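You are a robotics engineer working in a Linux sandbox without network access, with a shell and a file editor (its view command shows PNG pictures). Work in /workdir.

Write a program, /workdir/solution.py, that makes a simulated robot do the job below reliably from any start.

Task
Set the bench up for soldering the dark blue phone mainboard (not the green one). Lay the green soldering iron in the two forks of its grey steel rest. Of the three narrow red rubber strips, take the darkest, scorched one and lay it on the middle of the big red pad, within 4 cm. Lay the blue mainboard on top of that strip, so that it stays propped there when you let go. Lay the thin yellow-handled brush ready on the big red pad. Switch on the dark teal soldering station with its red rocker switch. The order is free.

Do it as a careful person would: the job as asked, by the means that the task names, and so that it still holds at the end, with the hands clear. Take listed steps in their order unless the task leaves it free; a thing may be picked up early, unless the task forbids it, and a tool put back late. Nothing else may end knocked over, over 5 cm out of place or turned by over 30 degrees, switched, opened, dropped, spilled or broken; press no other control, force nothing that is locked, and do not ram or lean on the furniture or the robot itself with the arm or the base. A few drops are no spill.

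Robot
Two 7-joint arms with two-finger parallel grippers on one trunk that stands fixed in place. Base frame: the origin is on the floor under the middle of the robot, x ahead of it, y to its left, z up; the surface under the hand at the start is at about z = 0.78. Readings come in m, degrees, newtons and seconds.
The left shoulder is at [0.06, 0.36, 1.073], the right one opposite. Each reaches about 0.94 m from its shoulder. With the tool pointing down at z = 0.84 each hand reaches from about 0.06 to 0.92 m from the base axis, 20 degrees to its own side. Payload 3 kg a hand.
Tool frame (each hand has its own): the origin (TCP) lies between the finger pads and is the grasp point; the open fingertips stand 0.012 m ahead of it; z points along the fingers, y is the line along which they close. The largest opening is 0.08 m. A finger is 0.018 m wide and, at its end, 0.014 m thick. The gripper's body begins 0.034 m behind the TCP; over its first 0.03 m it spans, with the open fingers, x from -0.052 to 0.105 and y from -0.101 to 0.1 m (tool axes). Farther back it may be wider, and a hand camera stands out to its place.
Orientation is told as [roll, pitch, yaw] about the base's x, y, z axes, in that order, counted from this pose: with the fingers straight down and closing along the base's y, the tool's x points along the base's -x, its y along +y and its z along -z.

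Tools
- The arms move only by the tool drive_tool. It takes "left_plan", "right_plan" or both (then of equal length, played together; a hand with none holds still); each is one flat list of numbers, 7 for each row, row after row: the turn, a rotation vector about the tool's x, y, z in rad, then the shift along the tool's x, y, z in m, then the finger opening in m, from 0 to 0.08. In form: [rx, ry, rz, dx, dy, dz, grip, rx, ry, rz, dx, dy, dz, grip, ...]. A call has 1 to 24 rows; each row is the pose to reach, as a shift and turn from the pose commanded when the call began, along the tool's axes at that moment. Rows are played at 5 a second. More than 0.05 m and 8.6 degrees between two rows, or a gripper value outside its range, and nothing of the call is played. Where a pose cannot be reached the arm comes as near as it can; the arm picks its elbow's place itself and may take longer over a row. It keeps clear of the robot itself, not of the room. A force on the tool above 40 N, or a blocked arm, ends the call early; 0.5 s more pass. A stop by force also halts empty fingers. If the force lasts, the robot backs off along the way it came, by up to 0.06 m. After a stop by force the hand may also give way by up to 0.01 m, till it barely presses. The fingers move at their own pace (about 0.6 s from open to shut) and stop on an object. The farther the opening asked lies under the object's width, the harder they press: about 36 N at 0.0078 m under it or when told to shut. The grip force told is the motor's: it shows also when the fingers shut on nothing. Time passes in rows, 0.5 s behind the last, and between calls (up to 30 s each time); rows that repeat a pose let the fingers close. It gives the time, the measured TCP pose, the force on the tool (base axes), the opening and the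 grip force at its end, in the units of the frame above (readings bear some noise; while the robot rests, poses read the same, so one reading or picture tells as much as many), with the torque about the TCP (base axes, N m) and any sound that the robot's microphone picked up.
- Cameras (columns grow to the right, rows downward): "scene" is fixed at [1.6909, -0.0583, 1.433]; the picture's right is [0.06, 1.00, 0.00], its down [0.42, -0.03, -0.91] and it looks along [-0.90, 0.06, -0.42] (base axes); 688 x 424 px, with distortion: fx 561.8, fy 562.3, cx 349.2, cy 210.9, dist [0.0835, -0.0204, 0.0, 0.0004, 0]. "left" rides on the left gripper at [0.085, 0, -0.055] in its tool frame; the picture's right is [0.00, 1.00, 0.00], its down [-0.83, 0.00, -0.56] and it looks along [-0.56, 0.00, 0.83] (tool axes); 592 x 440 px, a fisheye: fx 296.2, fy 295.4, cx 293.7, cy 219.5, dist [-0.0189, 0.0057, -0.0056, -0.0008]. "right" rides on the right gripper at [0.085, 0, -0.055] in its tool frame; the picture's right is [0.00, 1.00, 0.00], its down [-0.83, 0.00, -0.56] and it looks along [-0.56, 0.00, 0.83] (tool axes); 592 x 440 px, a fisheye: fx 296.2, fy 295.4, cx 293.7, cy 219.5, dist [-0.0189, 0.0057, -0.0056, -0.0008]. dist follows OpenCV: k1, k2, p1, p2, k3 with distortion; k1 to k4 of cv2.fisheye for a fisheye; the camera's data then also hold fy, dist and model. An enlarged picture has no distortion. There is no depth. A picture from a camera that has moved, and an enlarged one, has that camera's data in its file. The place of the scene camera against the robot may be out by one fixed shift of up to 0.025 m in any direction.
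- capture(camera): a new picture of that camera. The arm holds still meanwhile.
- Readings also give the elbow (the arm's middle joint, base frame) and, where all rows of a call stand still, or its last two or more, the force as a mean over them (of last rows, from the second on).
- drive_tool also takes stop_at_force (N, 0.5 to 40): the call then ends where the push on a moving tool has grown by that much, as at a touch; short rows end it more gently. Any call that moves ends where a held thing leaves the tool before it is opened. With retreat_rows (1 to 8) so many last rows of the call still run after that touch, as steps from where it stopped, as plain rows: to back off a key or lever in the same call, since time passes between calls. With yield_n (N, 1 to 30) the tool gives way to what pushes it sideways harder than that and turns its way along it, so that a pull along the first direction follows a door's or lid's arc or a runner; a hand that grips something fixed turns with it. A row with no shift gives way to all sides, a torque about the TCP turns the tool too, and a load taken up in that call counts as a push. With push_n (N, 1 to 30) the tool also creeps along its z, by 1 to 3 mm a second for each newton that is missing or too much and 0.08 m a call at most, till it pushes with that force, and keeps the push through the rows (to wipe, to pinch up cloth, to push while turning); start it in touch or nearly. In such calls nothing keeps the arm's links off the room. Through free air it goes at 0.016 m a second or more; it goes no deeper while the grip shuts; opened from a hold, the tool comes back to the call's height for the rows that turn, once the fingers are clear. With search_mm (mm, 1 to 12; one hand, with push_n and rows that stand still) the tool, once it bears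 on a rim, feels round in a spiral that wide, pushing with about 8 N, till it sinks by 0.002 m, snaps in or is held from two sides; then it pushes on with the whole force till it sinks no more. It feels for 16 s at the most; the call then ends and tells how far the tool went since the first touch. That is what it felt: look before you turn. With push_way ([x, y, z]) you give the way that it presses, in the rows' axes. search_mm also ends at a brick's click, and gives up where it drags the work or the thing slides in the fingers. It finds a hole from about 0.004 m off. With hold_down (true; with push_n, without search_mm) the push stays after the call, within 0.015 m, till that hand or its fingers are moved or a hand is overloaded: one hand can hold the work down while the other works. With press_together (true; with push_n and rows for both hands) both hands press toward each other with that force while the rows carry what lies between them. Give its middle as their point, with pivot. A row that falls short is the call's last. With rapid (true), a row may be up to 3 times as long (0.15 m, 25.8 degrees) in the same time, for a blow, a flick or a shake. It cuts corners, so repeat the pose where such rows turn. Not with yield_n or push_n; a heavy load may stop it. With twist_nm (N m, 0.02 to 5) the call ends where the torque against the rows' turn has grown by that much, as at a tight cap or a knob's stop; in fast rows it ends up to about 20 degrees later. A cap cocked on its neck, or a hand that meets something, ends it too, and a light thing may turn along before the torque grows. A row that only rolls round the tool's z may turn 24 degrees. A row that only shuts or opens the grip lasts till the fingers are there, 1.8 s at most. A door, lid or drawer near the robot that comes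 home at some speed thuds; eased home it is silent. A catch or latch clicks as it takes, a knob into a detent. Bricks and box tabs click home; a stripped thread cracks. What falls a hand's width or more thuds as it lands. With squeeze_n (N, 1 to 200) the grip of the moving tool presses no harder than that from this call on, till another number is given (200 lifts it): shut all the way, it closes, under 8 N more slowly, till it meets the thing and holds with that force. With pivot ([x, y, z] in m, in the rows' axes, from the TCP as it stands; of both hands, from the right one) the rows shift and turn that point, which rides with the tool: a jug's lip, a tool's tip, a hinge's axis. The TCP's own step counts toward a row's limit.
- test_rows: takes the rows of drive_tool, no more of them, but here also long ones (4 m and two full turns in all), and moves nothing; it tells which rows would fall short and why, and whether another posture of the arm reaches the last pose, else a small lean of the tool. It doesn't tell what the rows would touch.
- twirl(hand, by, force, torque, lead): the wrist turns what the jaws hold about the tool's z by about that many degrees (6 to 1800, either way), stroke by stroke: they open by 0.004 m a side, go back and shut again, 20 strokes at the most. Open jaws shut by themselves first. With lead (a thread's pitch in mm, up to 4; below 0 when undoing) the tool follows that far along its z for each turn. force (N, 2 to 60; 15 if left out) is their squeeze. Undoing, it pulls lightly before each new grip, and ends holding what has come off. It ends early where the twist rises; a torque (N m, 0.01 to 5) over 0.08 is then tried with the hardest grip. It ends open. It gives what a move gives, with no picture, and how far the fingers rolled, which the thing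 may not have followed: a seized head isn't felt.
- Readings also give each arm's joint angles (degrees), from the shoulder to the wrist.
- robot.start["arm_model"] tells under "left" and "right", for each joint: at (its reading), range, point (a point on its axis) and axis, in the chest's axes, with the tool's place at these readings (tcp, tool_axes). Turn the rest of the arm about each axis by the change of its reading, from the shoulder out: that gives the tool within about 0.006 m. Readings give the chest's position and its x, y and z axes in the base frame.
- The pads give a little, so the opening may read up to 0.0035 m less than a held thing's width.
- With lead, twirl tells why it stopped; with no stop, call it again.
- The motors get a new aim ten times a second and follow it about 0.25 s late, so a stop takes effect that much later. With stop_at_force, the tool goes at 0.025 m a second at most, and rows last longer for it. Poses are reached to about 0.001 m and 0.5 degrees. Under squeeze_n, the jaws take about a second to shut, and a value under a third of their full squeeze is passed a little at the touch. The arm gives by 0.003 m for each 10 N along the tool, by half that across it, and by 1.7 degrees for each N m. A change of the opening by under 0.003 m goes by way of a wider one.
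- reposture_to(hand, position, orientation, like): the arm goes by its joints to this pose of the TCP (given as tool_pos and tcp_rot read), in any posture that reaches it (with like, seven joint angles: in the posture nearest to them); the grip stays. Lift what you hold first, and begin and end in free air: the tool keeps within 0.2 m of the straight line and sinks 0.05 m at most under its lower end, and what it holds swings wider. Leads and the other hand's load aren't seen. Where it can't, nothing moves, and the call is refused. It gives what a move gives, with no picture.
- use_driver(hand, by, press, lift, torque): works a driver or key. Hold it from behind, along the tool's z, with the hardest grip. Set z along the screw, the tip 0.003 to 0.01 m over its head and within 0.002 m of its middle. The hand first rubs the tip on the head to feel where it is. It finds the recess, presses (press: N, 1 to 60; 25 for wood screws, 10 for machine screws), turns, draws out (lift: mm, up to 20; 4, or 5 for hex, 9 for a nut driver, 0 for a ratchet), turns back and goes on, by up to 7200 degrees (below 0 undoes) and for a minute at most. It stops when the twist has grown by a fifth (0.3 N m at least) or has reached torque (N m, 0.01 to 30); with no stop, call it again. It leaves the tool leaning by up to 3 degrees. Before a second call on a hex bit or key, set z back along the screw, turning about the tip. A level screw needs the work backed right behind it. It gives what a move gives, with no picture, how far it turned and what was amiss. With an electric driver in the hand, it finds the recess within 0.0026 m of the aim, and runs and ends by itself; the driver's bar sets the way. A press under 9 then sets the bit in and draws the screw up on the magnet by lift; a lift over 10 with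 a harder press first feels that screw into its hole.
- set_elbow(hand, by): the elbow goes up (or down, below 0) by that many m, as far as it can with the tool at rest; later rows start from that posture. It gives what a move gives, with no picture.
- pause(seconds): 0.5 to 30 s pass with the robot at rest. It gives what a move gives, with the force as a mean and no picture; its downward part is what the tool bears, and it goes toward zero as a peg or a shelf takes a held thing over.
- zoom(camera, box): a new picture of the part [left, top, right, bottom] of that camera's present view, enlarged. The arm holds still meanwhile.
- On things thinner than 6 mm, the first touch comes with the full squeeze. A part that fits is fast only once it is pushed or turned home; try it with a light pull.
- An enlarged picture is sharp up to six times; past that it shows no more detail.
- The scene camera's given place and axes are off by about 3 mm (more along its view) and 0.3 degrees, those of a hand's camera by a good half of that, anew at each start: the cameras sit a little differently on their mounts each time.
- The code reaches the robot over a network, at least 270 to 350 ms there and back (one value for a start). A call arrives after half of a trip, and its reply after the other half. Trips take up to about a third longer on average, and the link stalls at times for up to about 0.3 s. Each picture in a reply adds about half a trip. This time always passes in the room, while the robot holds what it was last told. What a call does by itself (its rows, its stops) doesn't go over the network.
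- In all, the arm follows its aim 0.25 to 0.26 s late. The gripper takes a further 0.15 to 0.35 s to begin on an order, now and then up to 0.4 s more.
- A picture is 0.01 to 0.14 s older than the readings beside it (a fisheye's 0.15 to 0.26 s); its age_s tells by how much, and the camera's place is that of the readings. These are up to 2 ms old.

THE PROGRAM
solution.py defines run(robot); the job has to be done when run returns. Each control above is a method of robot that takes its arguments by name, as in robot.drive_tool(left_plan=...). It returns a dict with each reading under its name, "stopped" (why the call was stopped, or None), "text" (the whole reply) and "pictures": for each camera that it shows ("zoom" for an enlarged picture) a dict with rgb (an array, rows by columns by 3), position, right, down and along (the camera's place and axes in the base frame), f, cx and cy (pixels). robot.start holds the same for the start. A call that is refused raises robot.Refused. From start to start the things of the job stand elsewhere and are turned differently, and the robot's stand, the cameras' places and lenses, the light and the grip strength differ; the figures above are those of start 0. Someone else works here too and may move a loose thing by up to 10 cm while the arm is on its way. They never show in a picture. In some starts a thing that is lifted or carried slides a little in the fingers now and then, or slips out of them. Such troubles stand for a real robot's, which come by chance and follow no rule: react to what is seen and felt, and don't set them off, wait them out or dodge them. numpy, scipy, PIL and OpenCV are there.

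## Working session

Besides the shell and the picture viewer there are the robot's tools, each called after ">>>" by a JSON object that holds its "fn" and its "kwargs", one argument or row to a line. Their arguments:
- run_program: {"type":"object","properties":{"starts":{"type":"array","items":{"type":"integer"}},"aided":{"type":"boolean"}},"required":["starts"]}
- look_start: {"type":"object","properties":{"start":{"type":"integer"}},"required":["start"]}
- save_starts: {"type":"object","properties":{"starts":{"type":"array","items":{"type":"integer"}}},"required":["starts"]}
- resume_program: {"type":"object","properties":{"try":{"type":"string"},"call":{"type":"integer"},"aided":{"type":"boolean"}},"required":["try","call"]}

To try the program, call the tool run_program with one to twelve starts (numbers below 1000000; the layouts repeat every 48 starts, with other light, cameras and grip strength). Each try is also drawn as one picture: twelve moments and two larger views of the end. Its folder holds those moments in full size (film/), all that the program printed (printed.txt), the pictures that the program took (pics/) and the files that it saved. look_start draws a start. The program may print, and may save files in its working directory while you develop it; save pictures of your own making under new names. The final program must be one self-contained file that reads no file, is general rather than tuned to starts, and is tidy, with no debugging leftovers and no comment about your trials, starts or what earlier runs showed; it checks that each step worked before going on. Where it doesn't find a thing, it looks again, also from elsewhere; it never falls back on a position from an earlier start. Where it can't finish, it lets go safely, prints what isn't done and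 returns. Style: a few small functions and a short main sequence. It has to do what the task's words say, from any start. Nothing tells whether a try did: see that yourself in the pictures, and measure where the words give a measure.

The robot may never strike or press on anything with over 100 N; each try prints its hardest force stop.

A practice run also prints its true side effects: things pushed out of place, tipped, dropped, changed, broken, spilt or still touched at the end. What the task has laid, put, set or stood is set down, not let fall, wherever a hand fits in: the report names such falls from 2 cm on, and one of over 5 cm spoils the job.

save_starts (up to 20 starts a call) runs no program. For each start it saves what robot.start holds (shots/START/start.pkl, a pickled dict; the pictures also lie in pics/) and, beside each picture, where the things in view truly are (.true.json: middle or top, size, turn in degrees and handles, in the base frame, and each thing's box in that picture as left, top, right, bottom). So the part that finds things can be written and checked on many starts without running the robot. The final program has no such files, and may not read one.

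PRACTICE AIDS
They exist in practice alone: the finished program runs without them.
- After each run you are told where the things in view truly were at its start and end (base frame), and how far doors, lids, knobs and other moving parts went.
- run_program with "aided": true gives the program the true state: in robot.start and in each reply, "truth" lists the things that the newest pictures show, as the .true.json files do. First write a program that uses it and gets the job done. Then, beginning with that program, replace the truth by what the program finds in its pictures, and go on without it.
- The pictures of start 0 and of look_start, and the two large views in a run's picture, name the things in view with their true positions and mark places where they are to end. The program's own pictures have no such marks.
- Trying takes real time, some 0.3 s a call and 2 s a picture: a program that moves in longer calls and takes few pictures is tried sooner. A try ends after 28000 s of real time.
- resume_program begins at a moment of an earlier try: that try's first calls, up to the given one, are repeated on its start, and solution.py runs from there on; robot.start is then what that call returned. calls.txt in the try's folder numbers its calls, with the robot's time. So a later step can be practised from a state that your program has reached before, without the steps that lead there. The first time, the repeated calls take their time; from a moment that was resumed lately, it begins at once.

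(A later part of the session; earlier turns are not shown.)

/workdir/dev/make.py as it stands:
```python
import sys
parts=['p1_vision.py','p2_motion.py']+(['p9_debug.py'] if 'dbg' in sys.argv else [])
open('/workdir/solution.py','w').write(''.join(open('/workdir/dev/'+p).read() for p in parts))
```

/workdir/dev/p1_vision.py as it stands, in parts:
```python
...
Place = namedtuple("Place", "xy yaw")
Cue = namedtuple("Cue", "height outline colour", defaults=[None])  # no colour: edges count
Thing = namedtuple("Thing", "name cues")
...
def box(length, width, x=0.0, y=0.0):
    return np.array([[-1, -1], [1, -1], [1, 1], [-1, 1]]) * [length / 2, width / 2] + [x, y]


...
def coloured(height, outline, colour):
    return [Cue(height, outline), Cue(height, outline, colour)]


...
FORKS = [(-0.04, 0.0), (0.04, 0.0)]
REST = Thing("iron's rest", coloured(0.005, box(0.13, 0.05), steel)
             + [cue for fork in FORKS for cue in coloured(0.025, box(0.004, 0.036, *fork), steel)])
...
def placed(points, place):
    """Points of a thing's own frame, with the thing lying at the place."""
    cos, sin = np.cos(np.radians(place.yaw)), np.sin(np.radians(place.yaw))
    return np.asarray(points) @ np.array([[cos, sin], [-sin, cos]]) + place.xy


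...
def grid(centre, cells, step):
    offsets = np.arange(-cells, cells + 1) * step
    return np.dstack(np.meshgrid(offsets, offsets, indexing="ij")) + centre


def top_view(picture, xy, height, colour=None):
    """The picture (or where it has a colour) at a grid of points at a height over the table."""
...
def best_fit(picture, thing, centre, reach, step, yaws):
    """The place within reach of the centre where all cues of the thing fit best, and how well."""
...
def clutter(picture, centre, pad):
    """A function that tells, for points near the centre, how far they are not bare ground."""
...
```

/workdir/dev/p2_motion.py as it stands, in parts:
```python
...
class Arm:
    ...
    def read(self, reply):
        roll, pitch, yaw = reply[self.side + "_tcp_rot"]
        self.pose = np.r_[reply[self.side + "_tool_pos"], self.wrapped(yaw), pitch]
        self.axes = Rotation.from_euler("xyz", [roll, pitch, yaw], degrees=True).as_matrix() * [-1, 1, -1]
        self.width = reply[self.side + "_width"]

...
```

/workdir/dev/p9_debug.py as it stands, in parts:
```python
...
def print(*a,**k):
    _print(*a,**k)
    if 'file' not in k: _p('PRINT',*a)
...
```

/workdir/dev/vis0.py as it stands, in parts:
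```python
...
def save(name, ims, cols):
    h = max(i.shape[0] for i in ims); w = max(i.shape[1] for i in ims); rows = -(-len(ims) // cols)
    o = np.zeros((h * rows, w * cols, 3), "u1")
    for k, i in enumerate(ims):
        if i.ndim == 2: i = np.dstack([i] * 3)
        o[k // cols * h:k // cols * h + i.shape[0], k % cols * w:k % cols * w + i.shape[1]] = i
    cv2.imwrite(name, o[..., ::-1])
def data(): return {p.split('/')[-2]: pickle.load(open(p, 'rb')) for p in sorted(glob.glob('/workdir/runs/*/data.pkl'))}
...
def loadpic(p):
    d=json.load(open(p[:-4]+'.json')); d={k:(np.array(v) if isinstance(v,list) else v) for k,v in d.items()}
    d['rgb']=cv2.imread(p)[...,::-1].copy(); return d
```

```bash
cd /workdir
grep -v "wide" runs/010_start0/log.txt | cut -c1-210 | awk 'NR<=75' | grep -v "iron's rest zoom.*0\.4[0-9] err" ; grep -n "!!" runs/010_start0/log.txt | cut -c1-330 | head -8; tail -1 runs/010_start0/log.txt; grep "iron's rest" runs/010_start0/log.txt | head -8 | cut -c1-120
```

```text
  53.1 #17   fit big red pad zoom [0.3685, 0.019] -92 0.74 err [-3.5, -1.0] truth [[0.372, 0.02, 0.785], -92.0, 0]
  56.4 #19   fit big red pad zoom [0.3685, 0.0195] -92 0.73 err [-3.5, -0.5] truth [[0.372, 0.02, 0.785], -92.0, 0]
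  64.8 #22   fit big red pad zoom [0.3735, 0.019] -92 0.74 err [1.5, -1.0] truth [[0.372, 0.02, 0.785], -92.0, 0]
  64.8 #22 camera error [2.5, -0.2]
  70.0 #24   fit iron's rest zoom [0.3465, -0.2035] 90 0.75 err [-0.5, 1.5] truth [[0.347, -0.205, 0.8], 0.0, 0]
  75.3 #26   fit soldering iron zoom [0.3175, -0.0585] -101 0.76 err [-1.0, 1.3] truth [[0.321, -0.047, 0.795], -101.0, 6]
  75.3 #26 grip soldering iron (Grip(spot=array([-0.01,  0.  ]), turn=0, pitch=0, skew=0, width=0.012), np.float32(0.11961421))
  87.4 #30 touch [0.3196, -0.05, 0.8004, -100.7, -0.2] off [0.2, -1.3, 0.4]
  89.7 #31 jaws 0 0.0107
  97.0 #34 touch [0.3461, -0.1946, 0.8183, -89.8, -0.1] off [-0.4, -1.1, 0.3]
  98.5 #35 jaws 0.0207 0.0209
 103.5 #38   fit iron's rest zoom [0.2445, -0.137] 81 0.30 err [-102.5, 68.0] truth [[0.347, -0.205, 0.8], 0.0, 0]
 118.0 #42   fit iron's rest zoom [0.6175, -0.168] 1 0.39 err [270.5, 37.0] truth [None, -90.0, None]
 147.2 #50   fit iron's rest zoom [0.7355, -0.244] 91 0.38 err [388.5, -39.0] truth [None, -90.0, None]
 188.7 #61   fit iron's rest zoom [0.7355, -0.244] 91 0.38 err [388.5, -39.0] truth [None, -90.0, None]
 207.6 #66 PRINT iron_on_rest: the iron's rest is nowhere to be seen
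 213.8 #67 jaws 0.09 0.08
 217.1 #69 jaws 0.0899 0.0799
 231.2 #74   fit iron's rest zoom [0.2505, -0.1415] -95 0.29 err [-96.5, 63.5] truth [[0.347, -0.205, 0.8], 0.0, 0]
 308.5 #95   fit iron's rest zoom [0.735, -0.244] 91 0.38 err [388.0, -39.0] truth [None, -90.0, None]
 327.2 #100 PRINT iron_on_rest: the iron's rest is nowhere to be seen
 334.1 #101 jaws 0.09 0.08
 337.3 #103 jaws 0.0899 0.0799
 351.4 #108   fit iron's rest zoom [0.2445, -0.142] -100 0.29 err [-102.5, 63.0] truth [[0.347, -0.205, 0.8], 0.0, 0]
 420.1 #126 PRINT iron_on_rest: the iron's rest is nowhere to be seen
 426.1 #127 jaws 0.09 0.08
 429.2 #129 jaws 0.0899 0.0799
 443.5 #134   fit iron's rest zoom [0.2515, -0.1425] 265 0.28 err [-95.5, 62.5] truth [[0.347, -0.205, 0.8], 0.0, 0]
 511.8 #152 PRINT iron_on_rest: the iron's rest is nowhere to be seen
 518.4 #153 jaws 0.09 0.08
 521.5 #155 jaws 0.0899 0.0799
 535.8 #160   fit iron's rest zoom [0.2445, -0.143] -100 0.29 err [-102.5, 62.0] truth [[0.347, -0.205, 0.8], 0.0, 0]
 565.9 #168   fit iron's rest zoom [0.7355, -0.244] -89 0.38 err [388.5, -39.0] truth [None, -90.0, None]
 609.9 #180 PRINT iron_on_rest: the iron's rest is nowhere to be seen
 615.2 #181 jaws 0.09 0.08
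 618.4 #183 jaws 0.0899 0.0799
 632.6 #188   fit iron's rest zoom [0.2525, -0.1425] -95 0.30 err [-94.5, 62.5] truth [[0.347, -0.205, 0.8], 0.0, 0]
 693.3 #205   fit iron's rest zoom [0.735, -0.244] -89 0.38 err [388.0, -39.0] truth [None, -90.0, None]
 710.8 #210 PRINT iron_on_rest: the iron's rest is nowhere to be seen
 716.6 #211 jaws 0.09 0.08
 719.8 #213 jaws 0.0899 0.0799
 734.0 #218   fit iron's rest zoom [0.2445, -0.1415] -100 0.29 err [-102.5, 63.5] truth [[0.347, -0.205, 0.8], 0.0, 0]
 801.6 #236 PRINT iron_on_rest: the iron's rest is nowhere to be seen
 807.8 #237 jaws 0.09 0.08
 811.0 #239 jaws 0.0899 0.0799
 822.7 #243   fit big red pad zoom [0.371, 0.0185] -92 0.77 err [-1.0, -1.5] truth [[0.372, 0.02, 0.785], -92.0, 0]
 827.3 #245   fit scorched strip zoom [0.409, 0.1435] -2 0.83 err [0.0, -1.5] truth [[0.409, 0.145, 0.787], 0.0, 0]
 830.8 #247   fit blue mainboard zoom [0.35, 0.1] 21 0.68 err [-1.0, 2.0] truth [[0.351, 0.098, 0.79], 22.0, 0]
 830.8 #247 grip blue mainboard (Grip(spot=array([0.   , 0.004]), turn=270, pitch=0, skew=0, width=0.061), np.float32(0.022832582))
 830.8 #247   fit scorched strip zoom [0.4075, 0.1435] -180 0.81 err [-1.5, -1.5] truth [[0.409, 0.145, 0.787], 0.0, 0]
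 843.7 #251 touch [0.3511, 0.1023, 0.8004, -68.8, -0.4] off [2.5, -1.4, 0.4]
 846.1 #252 jaws 0 0.0609
 853.4 #255 touch [0.3492, -0.0489, 0.8028, -109.9, -0.1] off [0.8, 0.8, 2.8]
 854.9 #256 jaws 0.0709 0.0711
 859.8 #259   fit big red pad zoom [0.371, 0.0185] -92 0.78 err [-1.0, -1.5] truth [[0.372, 0.02, 0.785], -92.0, 0]
 864.4 #261   fit scorched strip zoom [0.409, 0.146] -180 0.82 err [0.0, 0.0] truth [[0.409, 0.146, 0.787], -1.0, 0]
 869.1 #263   fit blue mainboard zoom [0.3482, -0.0514] -18 0.67 err [0.2, 0.6] truth [[0.348, -0.052, 0.79], -17.0, 1]
 869.1 #263 grip scorched strip (Grip(spot=array([0., 0.]), turn=180, pitch=0, skew=0, width=0.027), np.float32(1.0))
 880.9 #267 !! [0.4768, 0.1457, 0.7992] [-0.1, -0.1, -89.7] 0.0 stopped in row 9 (left hand): the force on the tool passed its limit at 40 N (the readings are from after the stop); the commanded pose is now the
 880.9 #267 touch [0.4768, 0.1457, 0.7992, -89.7, -0.1] off [-0.2, -0.3, -0.8]
 891.0 #271   fit big red pad zoom [0.371, 0.0185] -92 0.76 err [-1.0, -1.5] truth [[0.372, 0.02, 0.785], -92.0, 0]
 895.6 #273   fit scorched strip zoom [0.3597, 0.1457] -2 0.89 err [-0.3, -0.3] truth [[0.36, 0.146, 0.787], -1.0, 0]
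 900.4 #275   fit blue mainboard zoom [0.3482, -0.0514] -18 0.66 err [0.2, 0.6] truth [[0.348, -0.052, 0.79], -17.0, 1]
 900.4 #275 grip scorched strip (Grip(spot=array([-0.012,  0.   ]), turn=0, pitch=0, skew=0, width=0.027), np.float32(9.351261e-08))
 912.1 #279 touch [0.3477, 0.1466, 0.8004, -2.2, 0.0] off [-0.0, 0.5, 0.4]
 914.5 #280 jaws 0 0.0253
 922.7 #283 touch [0.3695, 0.0446, 0.8076, -110.2, 0.1] off [0.4, 0.8, 3.6]
 924.6 #284 jaws 0.0353 0.0354
 929.8 #287   fit big red pad zoom [0.371, 0.02] -91 0.80 err [-1.0, -0.0] truth [[0.372, 0.02, 0.785], -92.0, 0]
 933.4 #289   fit scorched strip zoom [0.362, 0.0336] -109 0.76 err [-2.0, 0.6] truth [[0.364, 0.033, 0.794], -109.0, 10]
 936.4 #291   fit scorched strip zoom [0.362, 0.0346] -109 0.76 err [-2.0, 1.6] truth [[0.364, 0.033, 0.794], -109.0, 10]
 940.1 #293   fit blue mainboard zoom [0.3482, -0.0514] -16 0.65 err [-0.8, 1.6] truth [[0.349, -0.053, 0.79], -17.0, 1]
125: 880.9 #267 !! [0.4768, 0.1457, 0.7992] [-0.1, -0.1, -89.7] 0.0 stopped in row 9 (left hand): the force on the tool passed its limit at 40 N (the readings are from after the stop); the commanded pose is now the measured one None [] [-22.9, 28.3, 43.5, 139.4, -46.0, 26.8, -30.0]
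161:1020.9 #328 !! [0.479, -0.5024, 1.4925] [0.0, -0.1, 0.0] 0.0799 None None [('right hand out of reach, approached as far as the arm can', 'row 4 (row 4: the arm is stretched; short by 0.008 m and 0.0 degrees)')] [-12.7, 15.4, -11.6, 25.9, 4.7, 138.7, -20.3]
171:1046.3 #341 !! [0.4773, -0.5019, 1.4928] [0.0, 0.0, 0.0] 0.0799 None None [('right hand out of reach, approached as far as the arm can', 'row 1 (row 1: the arm is stretched; short by 0.006 m and 0.0 degrees)')] [-12.4, 15.0, -11.7, 26.6, 4.6, 138.6, -20.3]
181:1077.6 #355 !! [0.4774, -0.5017, 1.4927] [-0.1, -0.1, 0.0] 0.0799 None None [('right hand out of reach, approached as far as the arm can', 'row 1 (row 1: the arm is stretched; short by 0.008 m and 0.0 degrees)')] [-13.1, 16.8, -11.8, 23.3, 5.3, 140.0, -20.3]
191:1104.5 #367 !! [0.4775, -0.502, 1.4924] [0.0, 0.0, 0.0] 0.0799 None None [('right hand out of reach, approached as far as the arm can', 'row 1 (row 1: the arm is stretched; short by 0.006 m and 0.0 degrees)')] [-12.1, 13.7, -11.4, 29.0, 4.0, 137.5, -20.2]
201:1136.9 #380 !! [0.4771, -0.5017, 1.4927] [0.0, 0.0, 0.0] 0.0799 None None [('right hand out of reach, approached as far as the arm can', 'row 1 (row 1: the arm is stretched; short by 0.007 m and 0.0 degrees)')] [-12.0, 13.3, -11.4, 29.6, 3.8, 137.3, -20.2]
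211:1162.0 #393 !! [0.4767, -0.5016, 1.4932] [0.0, 0.0, 0.0] 0.0799 None None [('right hand out of reach, approached as far as the arm can', 'row 1 (row 1: the arm is stretched; short by 0.008 m and 0.0 degrees)')] [-12.2, 13.8, -11.4, 28.6, 4.0, 137.8, -20.2]
231:1290.2 #440 !! [0.621, -0.1672, 0.845] [0.2, 0.3, 0.1] 0.0001 stopped in row 8 (right hand): the force on the tool changed by as much as was asked; the commanded pose now lies on the row's line, as far along as the tool got click [] [9.6, 27.2, 9.3, 117.7, -6.8, 35.8, 23.3]
2170.3 #830 real 4168.272385835648 cpu 359.876708792
  11.1 #5   fit iron's rest wide [0.349, -0.2035] -91 0.68 err [2.0, 1.5] truth [None, -90.0, None]
  70.0 #24   fit iron's rest zoom [0.3465, -0.2035] 90 0.75 err [-0.5, 1.5] truth [[0.347, -0.205, 0.8], 0.0, 0]
 103.5 #38   fit iron's rest zoom [0.2445, -0.137] 81 0.30 err [-102.5, 68.0] truth [[0.347, -0.205, 0.8], 0.0, 0]
 108.5 #40   fit iron's rest wide [0.631, -0.1605] -179 0.46 err [284.0, 44.5] truth [[0.347, -0.205, 0.8], 0.0, 0]
 118.0 #42   fit iron's rest zoom [0.6175, -0.168] 1 0.39 err [270.5, 37.0] truth [None, -90.0, None]
 124.8 #44   fit iron's rest wide [0.6305, -0.1125] 179 0.49 err [283.5, 92.5] truth [None, -90.0, None]
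 134.4 #46   fit iron's rest zoom [0.618, -0.1] 1 0.42 err [271.0, 105.0] truth [None, -90.0, None]
 138.9 #48   fit iron's rest wide [0.756, -0.219] -180 0.52 err [409.0, -14.0] truth [None, -90.0, None]
```

```bash
cd /workdir && sed -n '140,160p;222,236p' runs/010_start0/log.txt | cut -c1-170; sed -n '264,268p' runs/010_start0/calls.txt; cd dev && cat > lib.py <<'E'
import sys,glob,json,types,numpy as np,cv2,vis0
src=open('/workdir/dev/p1_vision.py').read()+open('/workdir/dev/p2_motion.py').read()
exec(src,globals())
def pic(run,n): return vis0.loadpic(glob.glob(f'/workdir/runs/{run}/pics/{n:03d}_*.png')[0])
def show(ims,cols): vis0.save('/workdir/pics/a.png',[i if i.dtype=='u1' else np.uint8(np.clip(i,0,1)*255) for i in ims],cols)
def find2(picture, thing, centre, reach):
    rough, f0 = best_fit(picture, thing, centre, reach, 0.0025, np.arange(-180, 180, 4))
    place, fit = best_fit(picture, thing, rough.xy, 0.035, 0.001, rough.yaw + np.r_[-4:5,176:185])
    return np.round(place.xy,4).tolist(),int(place.yaw),round(float(f0),2),round(float(fit),2)
E
python - <<'E'
from lib import *
R='010_start0'; pad=Place(np.array([0.372,0.02]),-92); ims=[]
p=pic(R,38); ims.append(top_view(p,grid(np.array([0.347,-0.2]),250,0.0005),0.025)[0])
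for n in (243,271,287):
    p=pic(R,n); xy=grid(pad.xy,250,0.0005); ims.append(top_view(p,xy,0.008)[0])
    if n<280: ims.append(clutter(p,pad.xy,pad)(xy))
show(ims,3)
E
```

```text
 948.9 #296 touch [0.3494, -0.0467, 0.8024, -105.9, -0.2] off [0.1, 0.9, 2.4]
 951.1 #297 jaws 0 0.0367
 951.1 #297 PRINT board_on_strip: the fingers did not close well on the blue mainboard
 954.0 #299 jaws 0.0229 0.0228
 957.2 #301 jaws 0.0899 0.0799
 962.1 #304   fit scorched strip zoom [0.362, 0.0346] -109 0.76 err [-2.0, 1.6] truth [[0.364, 0.033, 0.794], -109.0, 10]
 965.9 #306   fit blue mainboard zoom [0.3407, -0.0514] -13 0.65 err [-1.3, 0.6] truth [[0.342, -0.052, 0.79], -13.0, 1]
 965.9 #306 grip blue mainboard (Grip(spot=array([0., 0.]), turn=0, pitch=0, skew=0, width=0.044), np.float32(0.112824954))
 976.7 #309 touch [0.3411, -0.0521, 0.8082, -12.5, 0.0] off [0.4, -0.7, 8.2]
 979.0 #310 jaws 0 0.02
 979.0 #310 PRINT board_on_strip: the fingers did not close well on the blue mainboard
 982.4 #312 jaws 0.01 0.0099
 985.7 #314 jaws 0.0899 0.0799
 991.2 #317   fit scorched strip zoom [0.363, 0.0346] -111 0.76 err [-1.0, 1.6] truth [[0.364, 0.033, 0.794], -110.0, 10]
 995.1 #319   fit blue mainboard zoom [0.3417, -0.0464] -9 0.64 err [-1.3, 1.6] truth [[0.343, -0.048, 0.79], -10.0, 1]
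 995.1 #319 grip blue mainboard (Grip(spot=array([-0.004,  0.   ]), turn=180, pitch=0, skew=0, width=0.044), np.float32(0.11837716))
1009.1 #323 touch [0.3386, -0.0471, 0.8087, -189.2, 0.0] off [0.9, -1.3, 8.7]
1014.2 #324 jaws 0 0.0
1014.2 #324 PRINT board_on_strip: the fingers did not close well on the blue mainboard
1016.0 #325 jaws 0.01 0.0101
1019.2 #327 jaws 0.0899 0.0799
1224.2 #417   fit big red pad zoom [0.371, 0.02] -91 0.78 err [-1.0, -0.0] truth [[0.372, 0.02, 0.785], -92.0, 0]
1228.1 #419   fit yellow brush zoom [0.4139, 0.0511] 110 0.81 err [-0.1, 1.1] truth [[0.414, 0.05, 0.792], 110.0, 1]
1246.2 #424   fit station's switch wide [0.382, -0.082] 90 0.34 err [-224.0, 86.0] truth [[0.606, -0.168, 0.83], None, None]
1255.5 #427   fit station's switch wide [0.6075, -0.17] 0 0.82 err [1.5, -2.0] truth [[0.606, -0.168, 0.83], None, None]
1261.2 #429   fit station's switch zoom [0.6075, -0.169] 0 0.84 err [1.5, -1.0] truth [[0.606, -0.168, 0.83], None, None]
1269.9 #432   fit station's switch zoom [0.606, -0.1665] 0 0.85 err [0.0, 1.5] truth [[0.606, -0.168, 0.83], None, None]
1278.5 #435   fit station's switch zoom [0.6065, -0.169] -1 0.84 err [0.5, -1.0] truth [[0.606, -0.168, 0.83], None, None]
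1278.5 #435 camera error [0.2, -1.3]
1281.6 #437   fit station's switch zoom [0.6065, -0.168] 0 0.85 err [0.5, 0.0] truth [[0.606, -0.168, 0.83], None, None]
1290.2 #440 !! [0.621, -0.1672, 0.845] [0.2, 0.3, 0.1] 0.0001 stopped in row 8 (right hand): the force on the tool changed by as much as was asked; the commanded pose now
1290.2 #440 touch [0.621, -0.1672, 0.845, 0.1, 0.3] off [1.5, 0.8, -0.0]
1296.5 #444   fit station's switch zoom [0.6075, -0.168] 0 0.85 err [1.5, 0.0] truth [[0.606, -0.168, 0.83], None, None]
1305.0 #447   fit station's switch zoom [0.6065, -0.168] 0 0.84 err [0.5, 0.0] truth [[0.606, -0.168, 0.83], None, None]
1313.5 #450   fit station's switch zoom [0.6075, -0.168] 0 0.85 err [1.5, 0.0] truth [[0.606, -0.168, 0.83], None, None]
1313.5 #450 camera error [0.7, -1.3]
264 875.5 s drive_tool
265 877.0 s drive_tool
266 878.3 s drive_tool
267 880.9 s drive_tool
268 884.2 s drive_toolTraceback (most recent call last):
  File "<stdin>", line 3, in <module>
  File "/workdir/dev/lib.py", line 4, in pic
    def pic(run,n): return vis0.loadpic(glob.glob(f'/workdir/runs/{run}/pics/{n:03d}_*.png')[0])
                                        ~~~~~~~~~~~~~~~~~~~~~~~~~~~~~~~~~~~~~~~~~~~~~~~~~~~~^^^
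IndexError: list index out of range
```

View /workdir/pics/a.png

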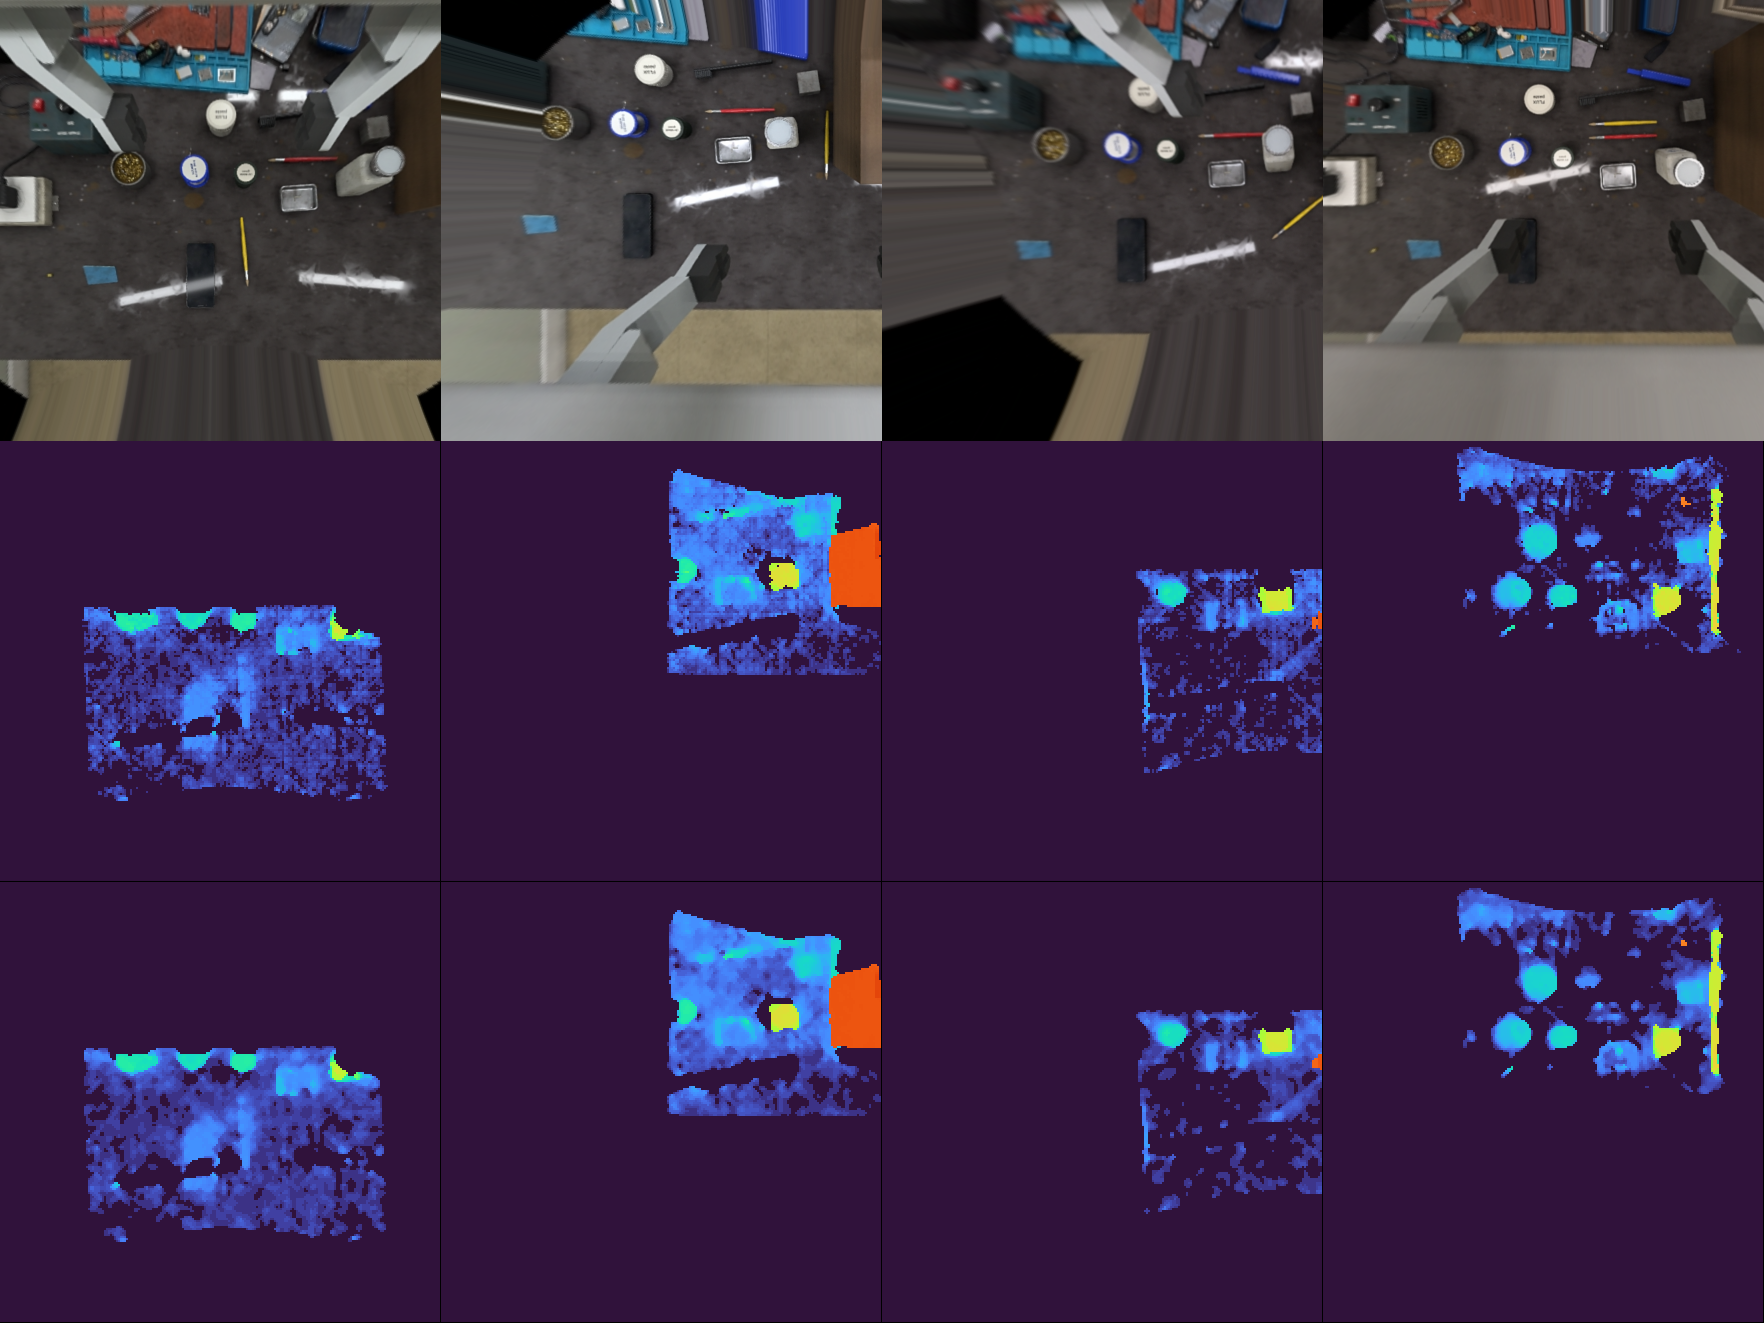

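```bash
cd /workdir && ls runs/010_start0/pics/*.png | wc -l; ls runs/010_start0/pics/*.png | xargs -n1 basename | tr '\n' ' ' | cut -c1-1500; ls -la --time-style=full-iso runs/010_start0 | cut -c20-120
```

```text
208
000_left.png 000_right.png 000_scene.png 004_left.png 006_left.png 009_left.png 011_left.png 015_left.png 018_left.png 022_zoom.png 025_zoom.png 029_zoom.png 032_zoom.png 035_zoom.png 051_zoom.png 054_left.png 057_zoom.png 060_left.png 063_zoom.png 065_left.png 068_zoom.png 072_left.png 075_left.png 079_left.png 083_zoom.png 087_left.png 089_left.png 099_zoom.png 101_left.png 104_left.png 106_left.png 109_zoom.png 111_zoom.png 115_left.png 117_left.png 121_left.png 124_zoom.png 128_left.png 130_left.png 139_zoom.png 142_left.png 144_left.png 147_left.png 150_left.png 153_left.png 156_left.png 158_left.png 161_left.png 170_zoom.png 172_left.png 174_left.png 176_left.png 180_left.png 182_left.png 185_left.png 188_left.png 190_left.png 199_zoom.png 201_left.png 203_left.png 205_left.png 208_zoom.png 211_left.png 213_left.png 216_left.png 219_left.png 221_left.png 229_zoom.png 232_left.png 234_left.png 236_left.png 239_left.png 242_left.png 245_left.png 248_zoom.png 251_left.png 254_left.png 262_zoom.png 264_left.png 266_left.png 269_left.png 272_left.png 274_left.png 277_left.png 279_left.png 282_left.png 289_zoom.png 291_zoom.png 293_zoom.png 306_zoom.png 308_zoom.png 310_zoom.png 319_zoom.png 321_zoom.png 323_zoom.png 335_zoom.png 337_zoom.png 339_zoom.png 342_zoom.png 353_zoom.png 355_zoom.png 367_zoom.png 369_zoom.png 380_zoom.png 382_zoom.png 394_zoom.png 396_zoom.png 408_zoom.png 410_zoom.png 421_zoom.png 423_zoom.png 434_zoom.png 436_zoom.png 448_zoom.png 451_zoom.png 453

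 agent    4096 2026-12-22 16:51:44.312812276 +0000 .
 agent    4096 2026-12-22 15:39:57.045005711 +0000 ..
 agent   18426 1970-01-01 00:00:00.000000000 +0000 calls.txt
 agent    4096 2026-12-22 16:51:44.220812280 +0000 film
 agent 1558539 1970-01-01 00:00:00.000000000 +0000 film.png
 agent   40128 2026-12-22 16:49:26.548176980 +0000 log.txt
 agent   20480 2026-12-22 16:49:13.949224723 +0000 pics
 agent    2169 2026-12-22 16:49:26.541164288 +0000 printed.txt
 agent  283928 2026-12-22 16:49:26.548176980 +0000 relief.npy
 agent   36185 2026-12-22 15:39:57.049928909 +0000 solution.py
```

```bash
cd /workdir/dev && python - <<'E'
s=open('lib.py').read()
s=s.replace("def pic(run,n): return vis0.loadpic(glob.glob(f'/workdir/runs/{run}/pics/{n:03d}_*.png')[0])","""def picfiles(run):
    calls=[l.split() for l in open(f'/workdir/runs/{run}/calls.txt')]
    files=sorted(glob.glob(f'/workdir/runs/{run}/pics/*.png'),key=lambda f:int(f.split('/')[-1].split('_')[0]))[3:]
    return dict(zip([int(c[0]) for c in calls if c[3] in('zoom','capture')],files))
def pic(run,n): return vis0.loadpic(picfiles(run)[n])""")
open('lib.py','w').write(s)
E
python - <<'E'
from lib import *
import os
R='010_start0'; pad=Place(np.array([0.372,0.02]),-92); ims=[]
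F=picfiles(R); calls={int(l.split()[0]):float(l.split()[1]) for l in open(f'/workdir/runs/{R}/calls.txt')}
t0=os.path.getmtime(F[min(F)])
print([(n,calls[n],round(os.path.getmtime(f)-t0)) for n,f in F.items() if n<45 or 240<n<295])
p=pic(R,38); ims.append(top_view(p,grid(np.array([0.347,-0.2]),200,0.0006),0.025)[0])
for n in (243,271,287):
    p=pic(R,n); xy=grid(pad.xy,200,0.0006); ims.append(top_view(p,xy,0.008)[0])
    if n<280: ims.append(clutter(p,pad.xy,pad)(xy))
show(ims,3)
E
```

```text
[(3, 8.6, 0), (5, 11.5, 0), (7, 26.8, 0), (9, 29.8, 0), (12, 40.0, 0), (14, 42.9, 0), (17, 53.5, 0), (19, 56.7, 0), (22, 65.2, 0), (24, 70.3, 0), (26, 75.8, 0), (38, 103.9, 0), (40, 108.9, 0), (42, 118.3, 0), (44, 125.2, 0), (243, 823.1, 0), (245, 827.7, 0), (247, 831.1, 0), (259, 860.2, 0), (261, 864.7, 0), (263, 869.5, 0), (271, 891.3, 0), (273, 896.1, 0), (275, 900.8, 0), (287, 930.2, 0), (289, 933.8, 0), (291, 936.9, 0), (293, 940.5, 0)]
```

View /workdir/pics/a.png

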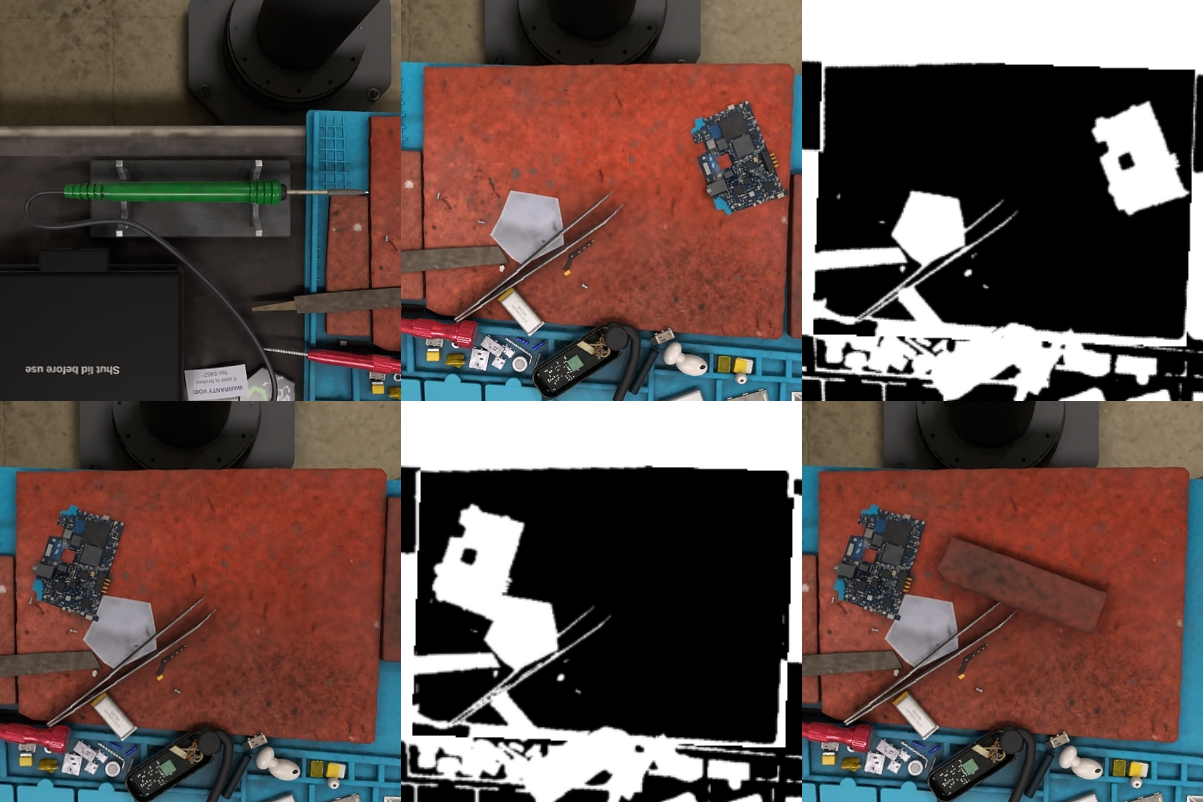

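```bash
cd /workdir/dev && grep "!!" ../runs/010_start0/log.txt | grep -v "out of reach\|as much" | cut -c1-200; python - <<'E'
from lib import *
R='010_start0'; ims=[]
for n in (24,38):
    p=pic(R,n); c=np.array([0.3465,-0.2035])
    print([round(float(best_fit(p,Thing('',[q]),c,0.003,0.001,[89,90,91])[1]),2) for q in REST.cues],[round(float(best_fit(p,Thing('',[q]),c,0.003,0.0025,[88,92])[1]),2) for q in REST.cues])
    ims.append(top_view(p,grid(c,150,0.0006),0.025,steel)[0]*0.5+0.5)
sw=Place(np.array([0.606,-0.168]),0)
for n in (437,444):
    p=pic(R,n); ims.append(top_view(p,grid(sw.xy+[0.015,0],150,0.0003),0.049)[0])
    v=top_view(p,placed(grid(0,12,0.001)+[0.033,0],sw),0.049)[0]
    print(np.round(v[12,18]*255),np.round(v[12,4]*255),np.round(v.reshape(-1,3).max(0)*255))
show(ims,4)
E
```

```text
 880.9 #267 !! [0.4768, 0.1457, 0.7992] [-0.1, -0.1, -89.7] 0.0 stopped in row 9 (left hand): the force on the tool passed its limit at 40 N (the readings are from after the stop); the commanded pose 
1699.4 #627 !! [0.3362, -0.0437, 0.8041] [0.2, -0.4, -8.6] 0.0061 stopped in row 3 (left hand): the force on the tool passed its limit at 40 N (the readings are from after the stop); the commanded pos
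[0.86, 0.83, 0.7, 0.81, 0.68, 0.78] [0.75, 0.6, 0.61, 0.47, 0.58, 0.58]
[0.74, 0.45, 0.01, 0.5, 0.22, 0.48] [0.57, 0.25, 0.01, 0.44, 0.01, 0.35]
[68. 42. 41.] [43. 60. 41.] [177. 181. 178.]
[219. 164. 153.] [45. 60. 43.] [219. 176. 173.]
```

View /workdir/pics/a.png

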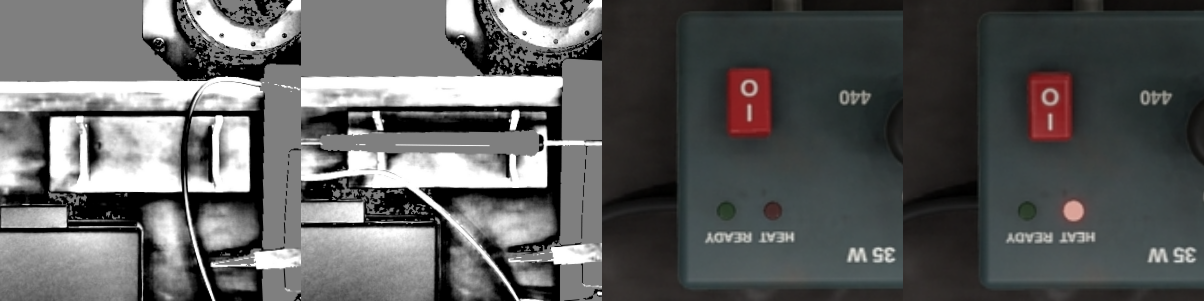

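```bash
cd /workdir/dev && cat > t5.py <<'E'
from lib import *
import time
R='010_start0'; D=vis0.data(); c=np.array([0.347,-0.205])
plate=coloured(0.005, box(0.13, 0.05), steel)
V={'bars':plate+[Cue(0.026, box(0.003, 0.040, *f), steel) for f in FORKS],
   'edge+bars':plate[:1]+[Cue(0.026, box(0.003, 0.040, *f), steel) for f in FORKS],
   'arms':plate+[Cue(0.032, box(0.004, 0.014, x,y), steel) for x in(-0.04,0.04) for y in(-0.015,0.015)],
   'tips':plate+[Cue(0.039, box(0.004, 0.005, x,y), steel) for x in(-0.04,0.04) for y in(-0.0195,0.0195)]}
tests=[('full',pic(R,n),c,0.13,c) for n in(38,74)]+[('empty',d['rest'],np.array(d['truth']['iron rest']['top'][:2]),0.13,np.array(d['truth']['iron rest']['top'][:2])) for d in list(D.values())[2:]]
tests+=[('wide',d['survey'],d['survey']['position'][:2],0.3,np.array(d['truth']['iron rest']['top'][:2])) for d in list(D.values())[1::2]]+[('wfull',pic(R,40),pic(R,40)['position'][:2],0.3,c)]
tests+=[('none',pic(R,n),pic(R,n)['position'][:2],0.13,c) for n in(42,46,50)]
for k,cues in V.items():
    out=[]
    for name,p,ce,reach,t in tests:
        xy,yaw,f0,f=find2(p,Thing('',cues),ce,reach); out.append('%s %.0f %.2f/%.2f'%(name,1000*np.linalg.norm(xy-t),f0,f))
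    print(k,' | '.join(out))
E
python t5.py
```

```text
bars full 114 0.45/0.36 | full 115 0.43/0.36 | empty 4 0.57/0.75 | empty 2 0.55/0.69 | wide 1 0.64/0.68 | wide 3 0.68/0.70 | wfull 286 0.52/0.48 | none 301 0.48/0.47 | none 300 0.50/0.49 | none 293 0.52/0.46
edge+bars full 123 0.61/0.46 | full 114 0.60/0.46 | empty 4 0.62/0.79 | empty 2 0.60/0.72 | wide 1 0.63/0.67 | wide 2 0.71/0.69 | wfull 286 0.57/0.50 | none 270 0.50/0.46 | none 287 0.51/0.49 | none 298 0.52/0.46
arms full 73 0.51/0.49 | full 75 0.50/0.51 | empty 2 0.51/0.68 | empty 1 0.52/0.63 | wide 274 0.66/0.59 | wide 43 0.63/0.63 | wfull 283 0.53/0.48 | none 300 0.51/0.49 | none 298 0.53/0.51 | none 420 0.57/0.56
tips full 76 0.45/0.43 | full 4 0.46/0.67 | empty 3 0.55/0.72 | empty 1 0.50/0.57 | wide 274 0.66/0.59 | wide 45 0.64/0.63 | wfull 435 0.65/0.63 | none 297 0.50/0.47 | none 296 0.54/0.50 | none 424 0.58/0.57
```

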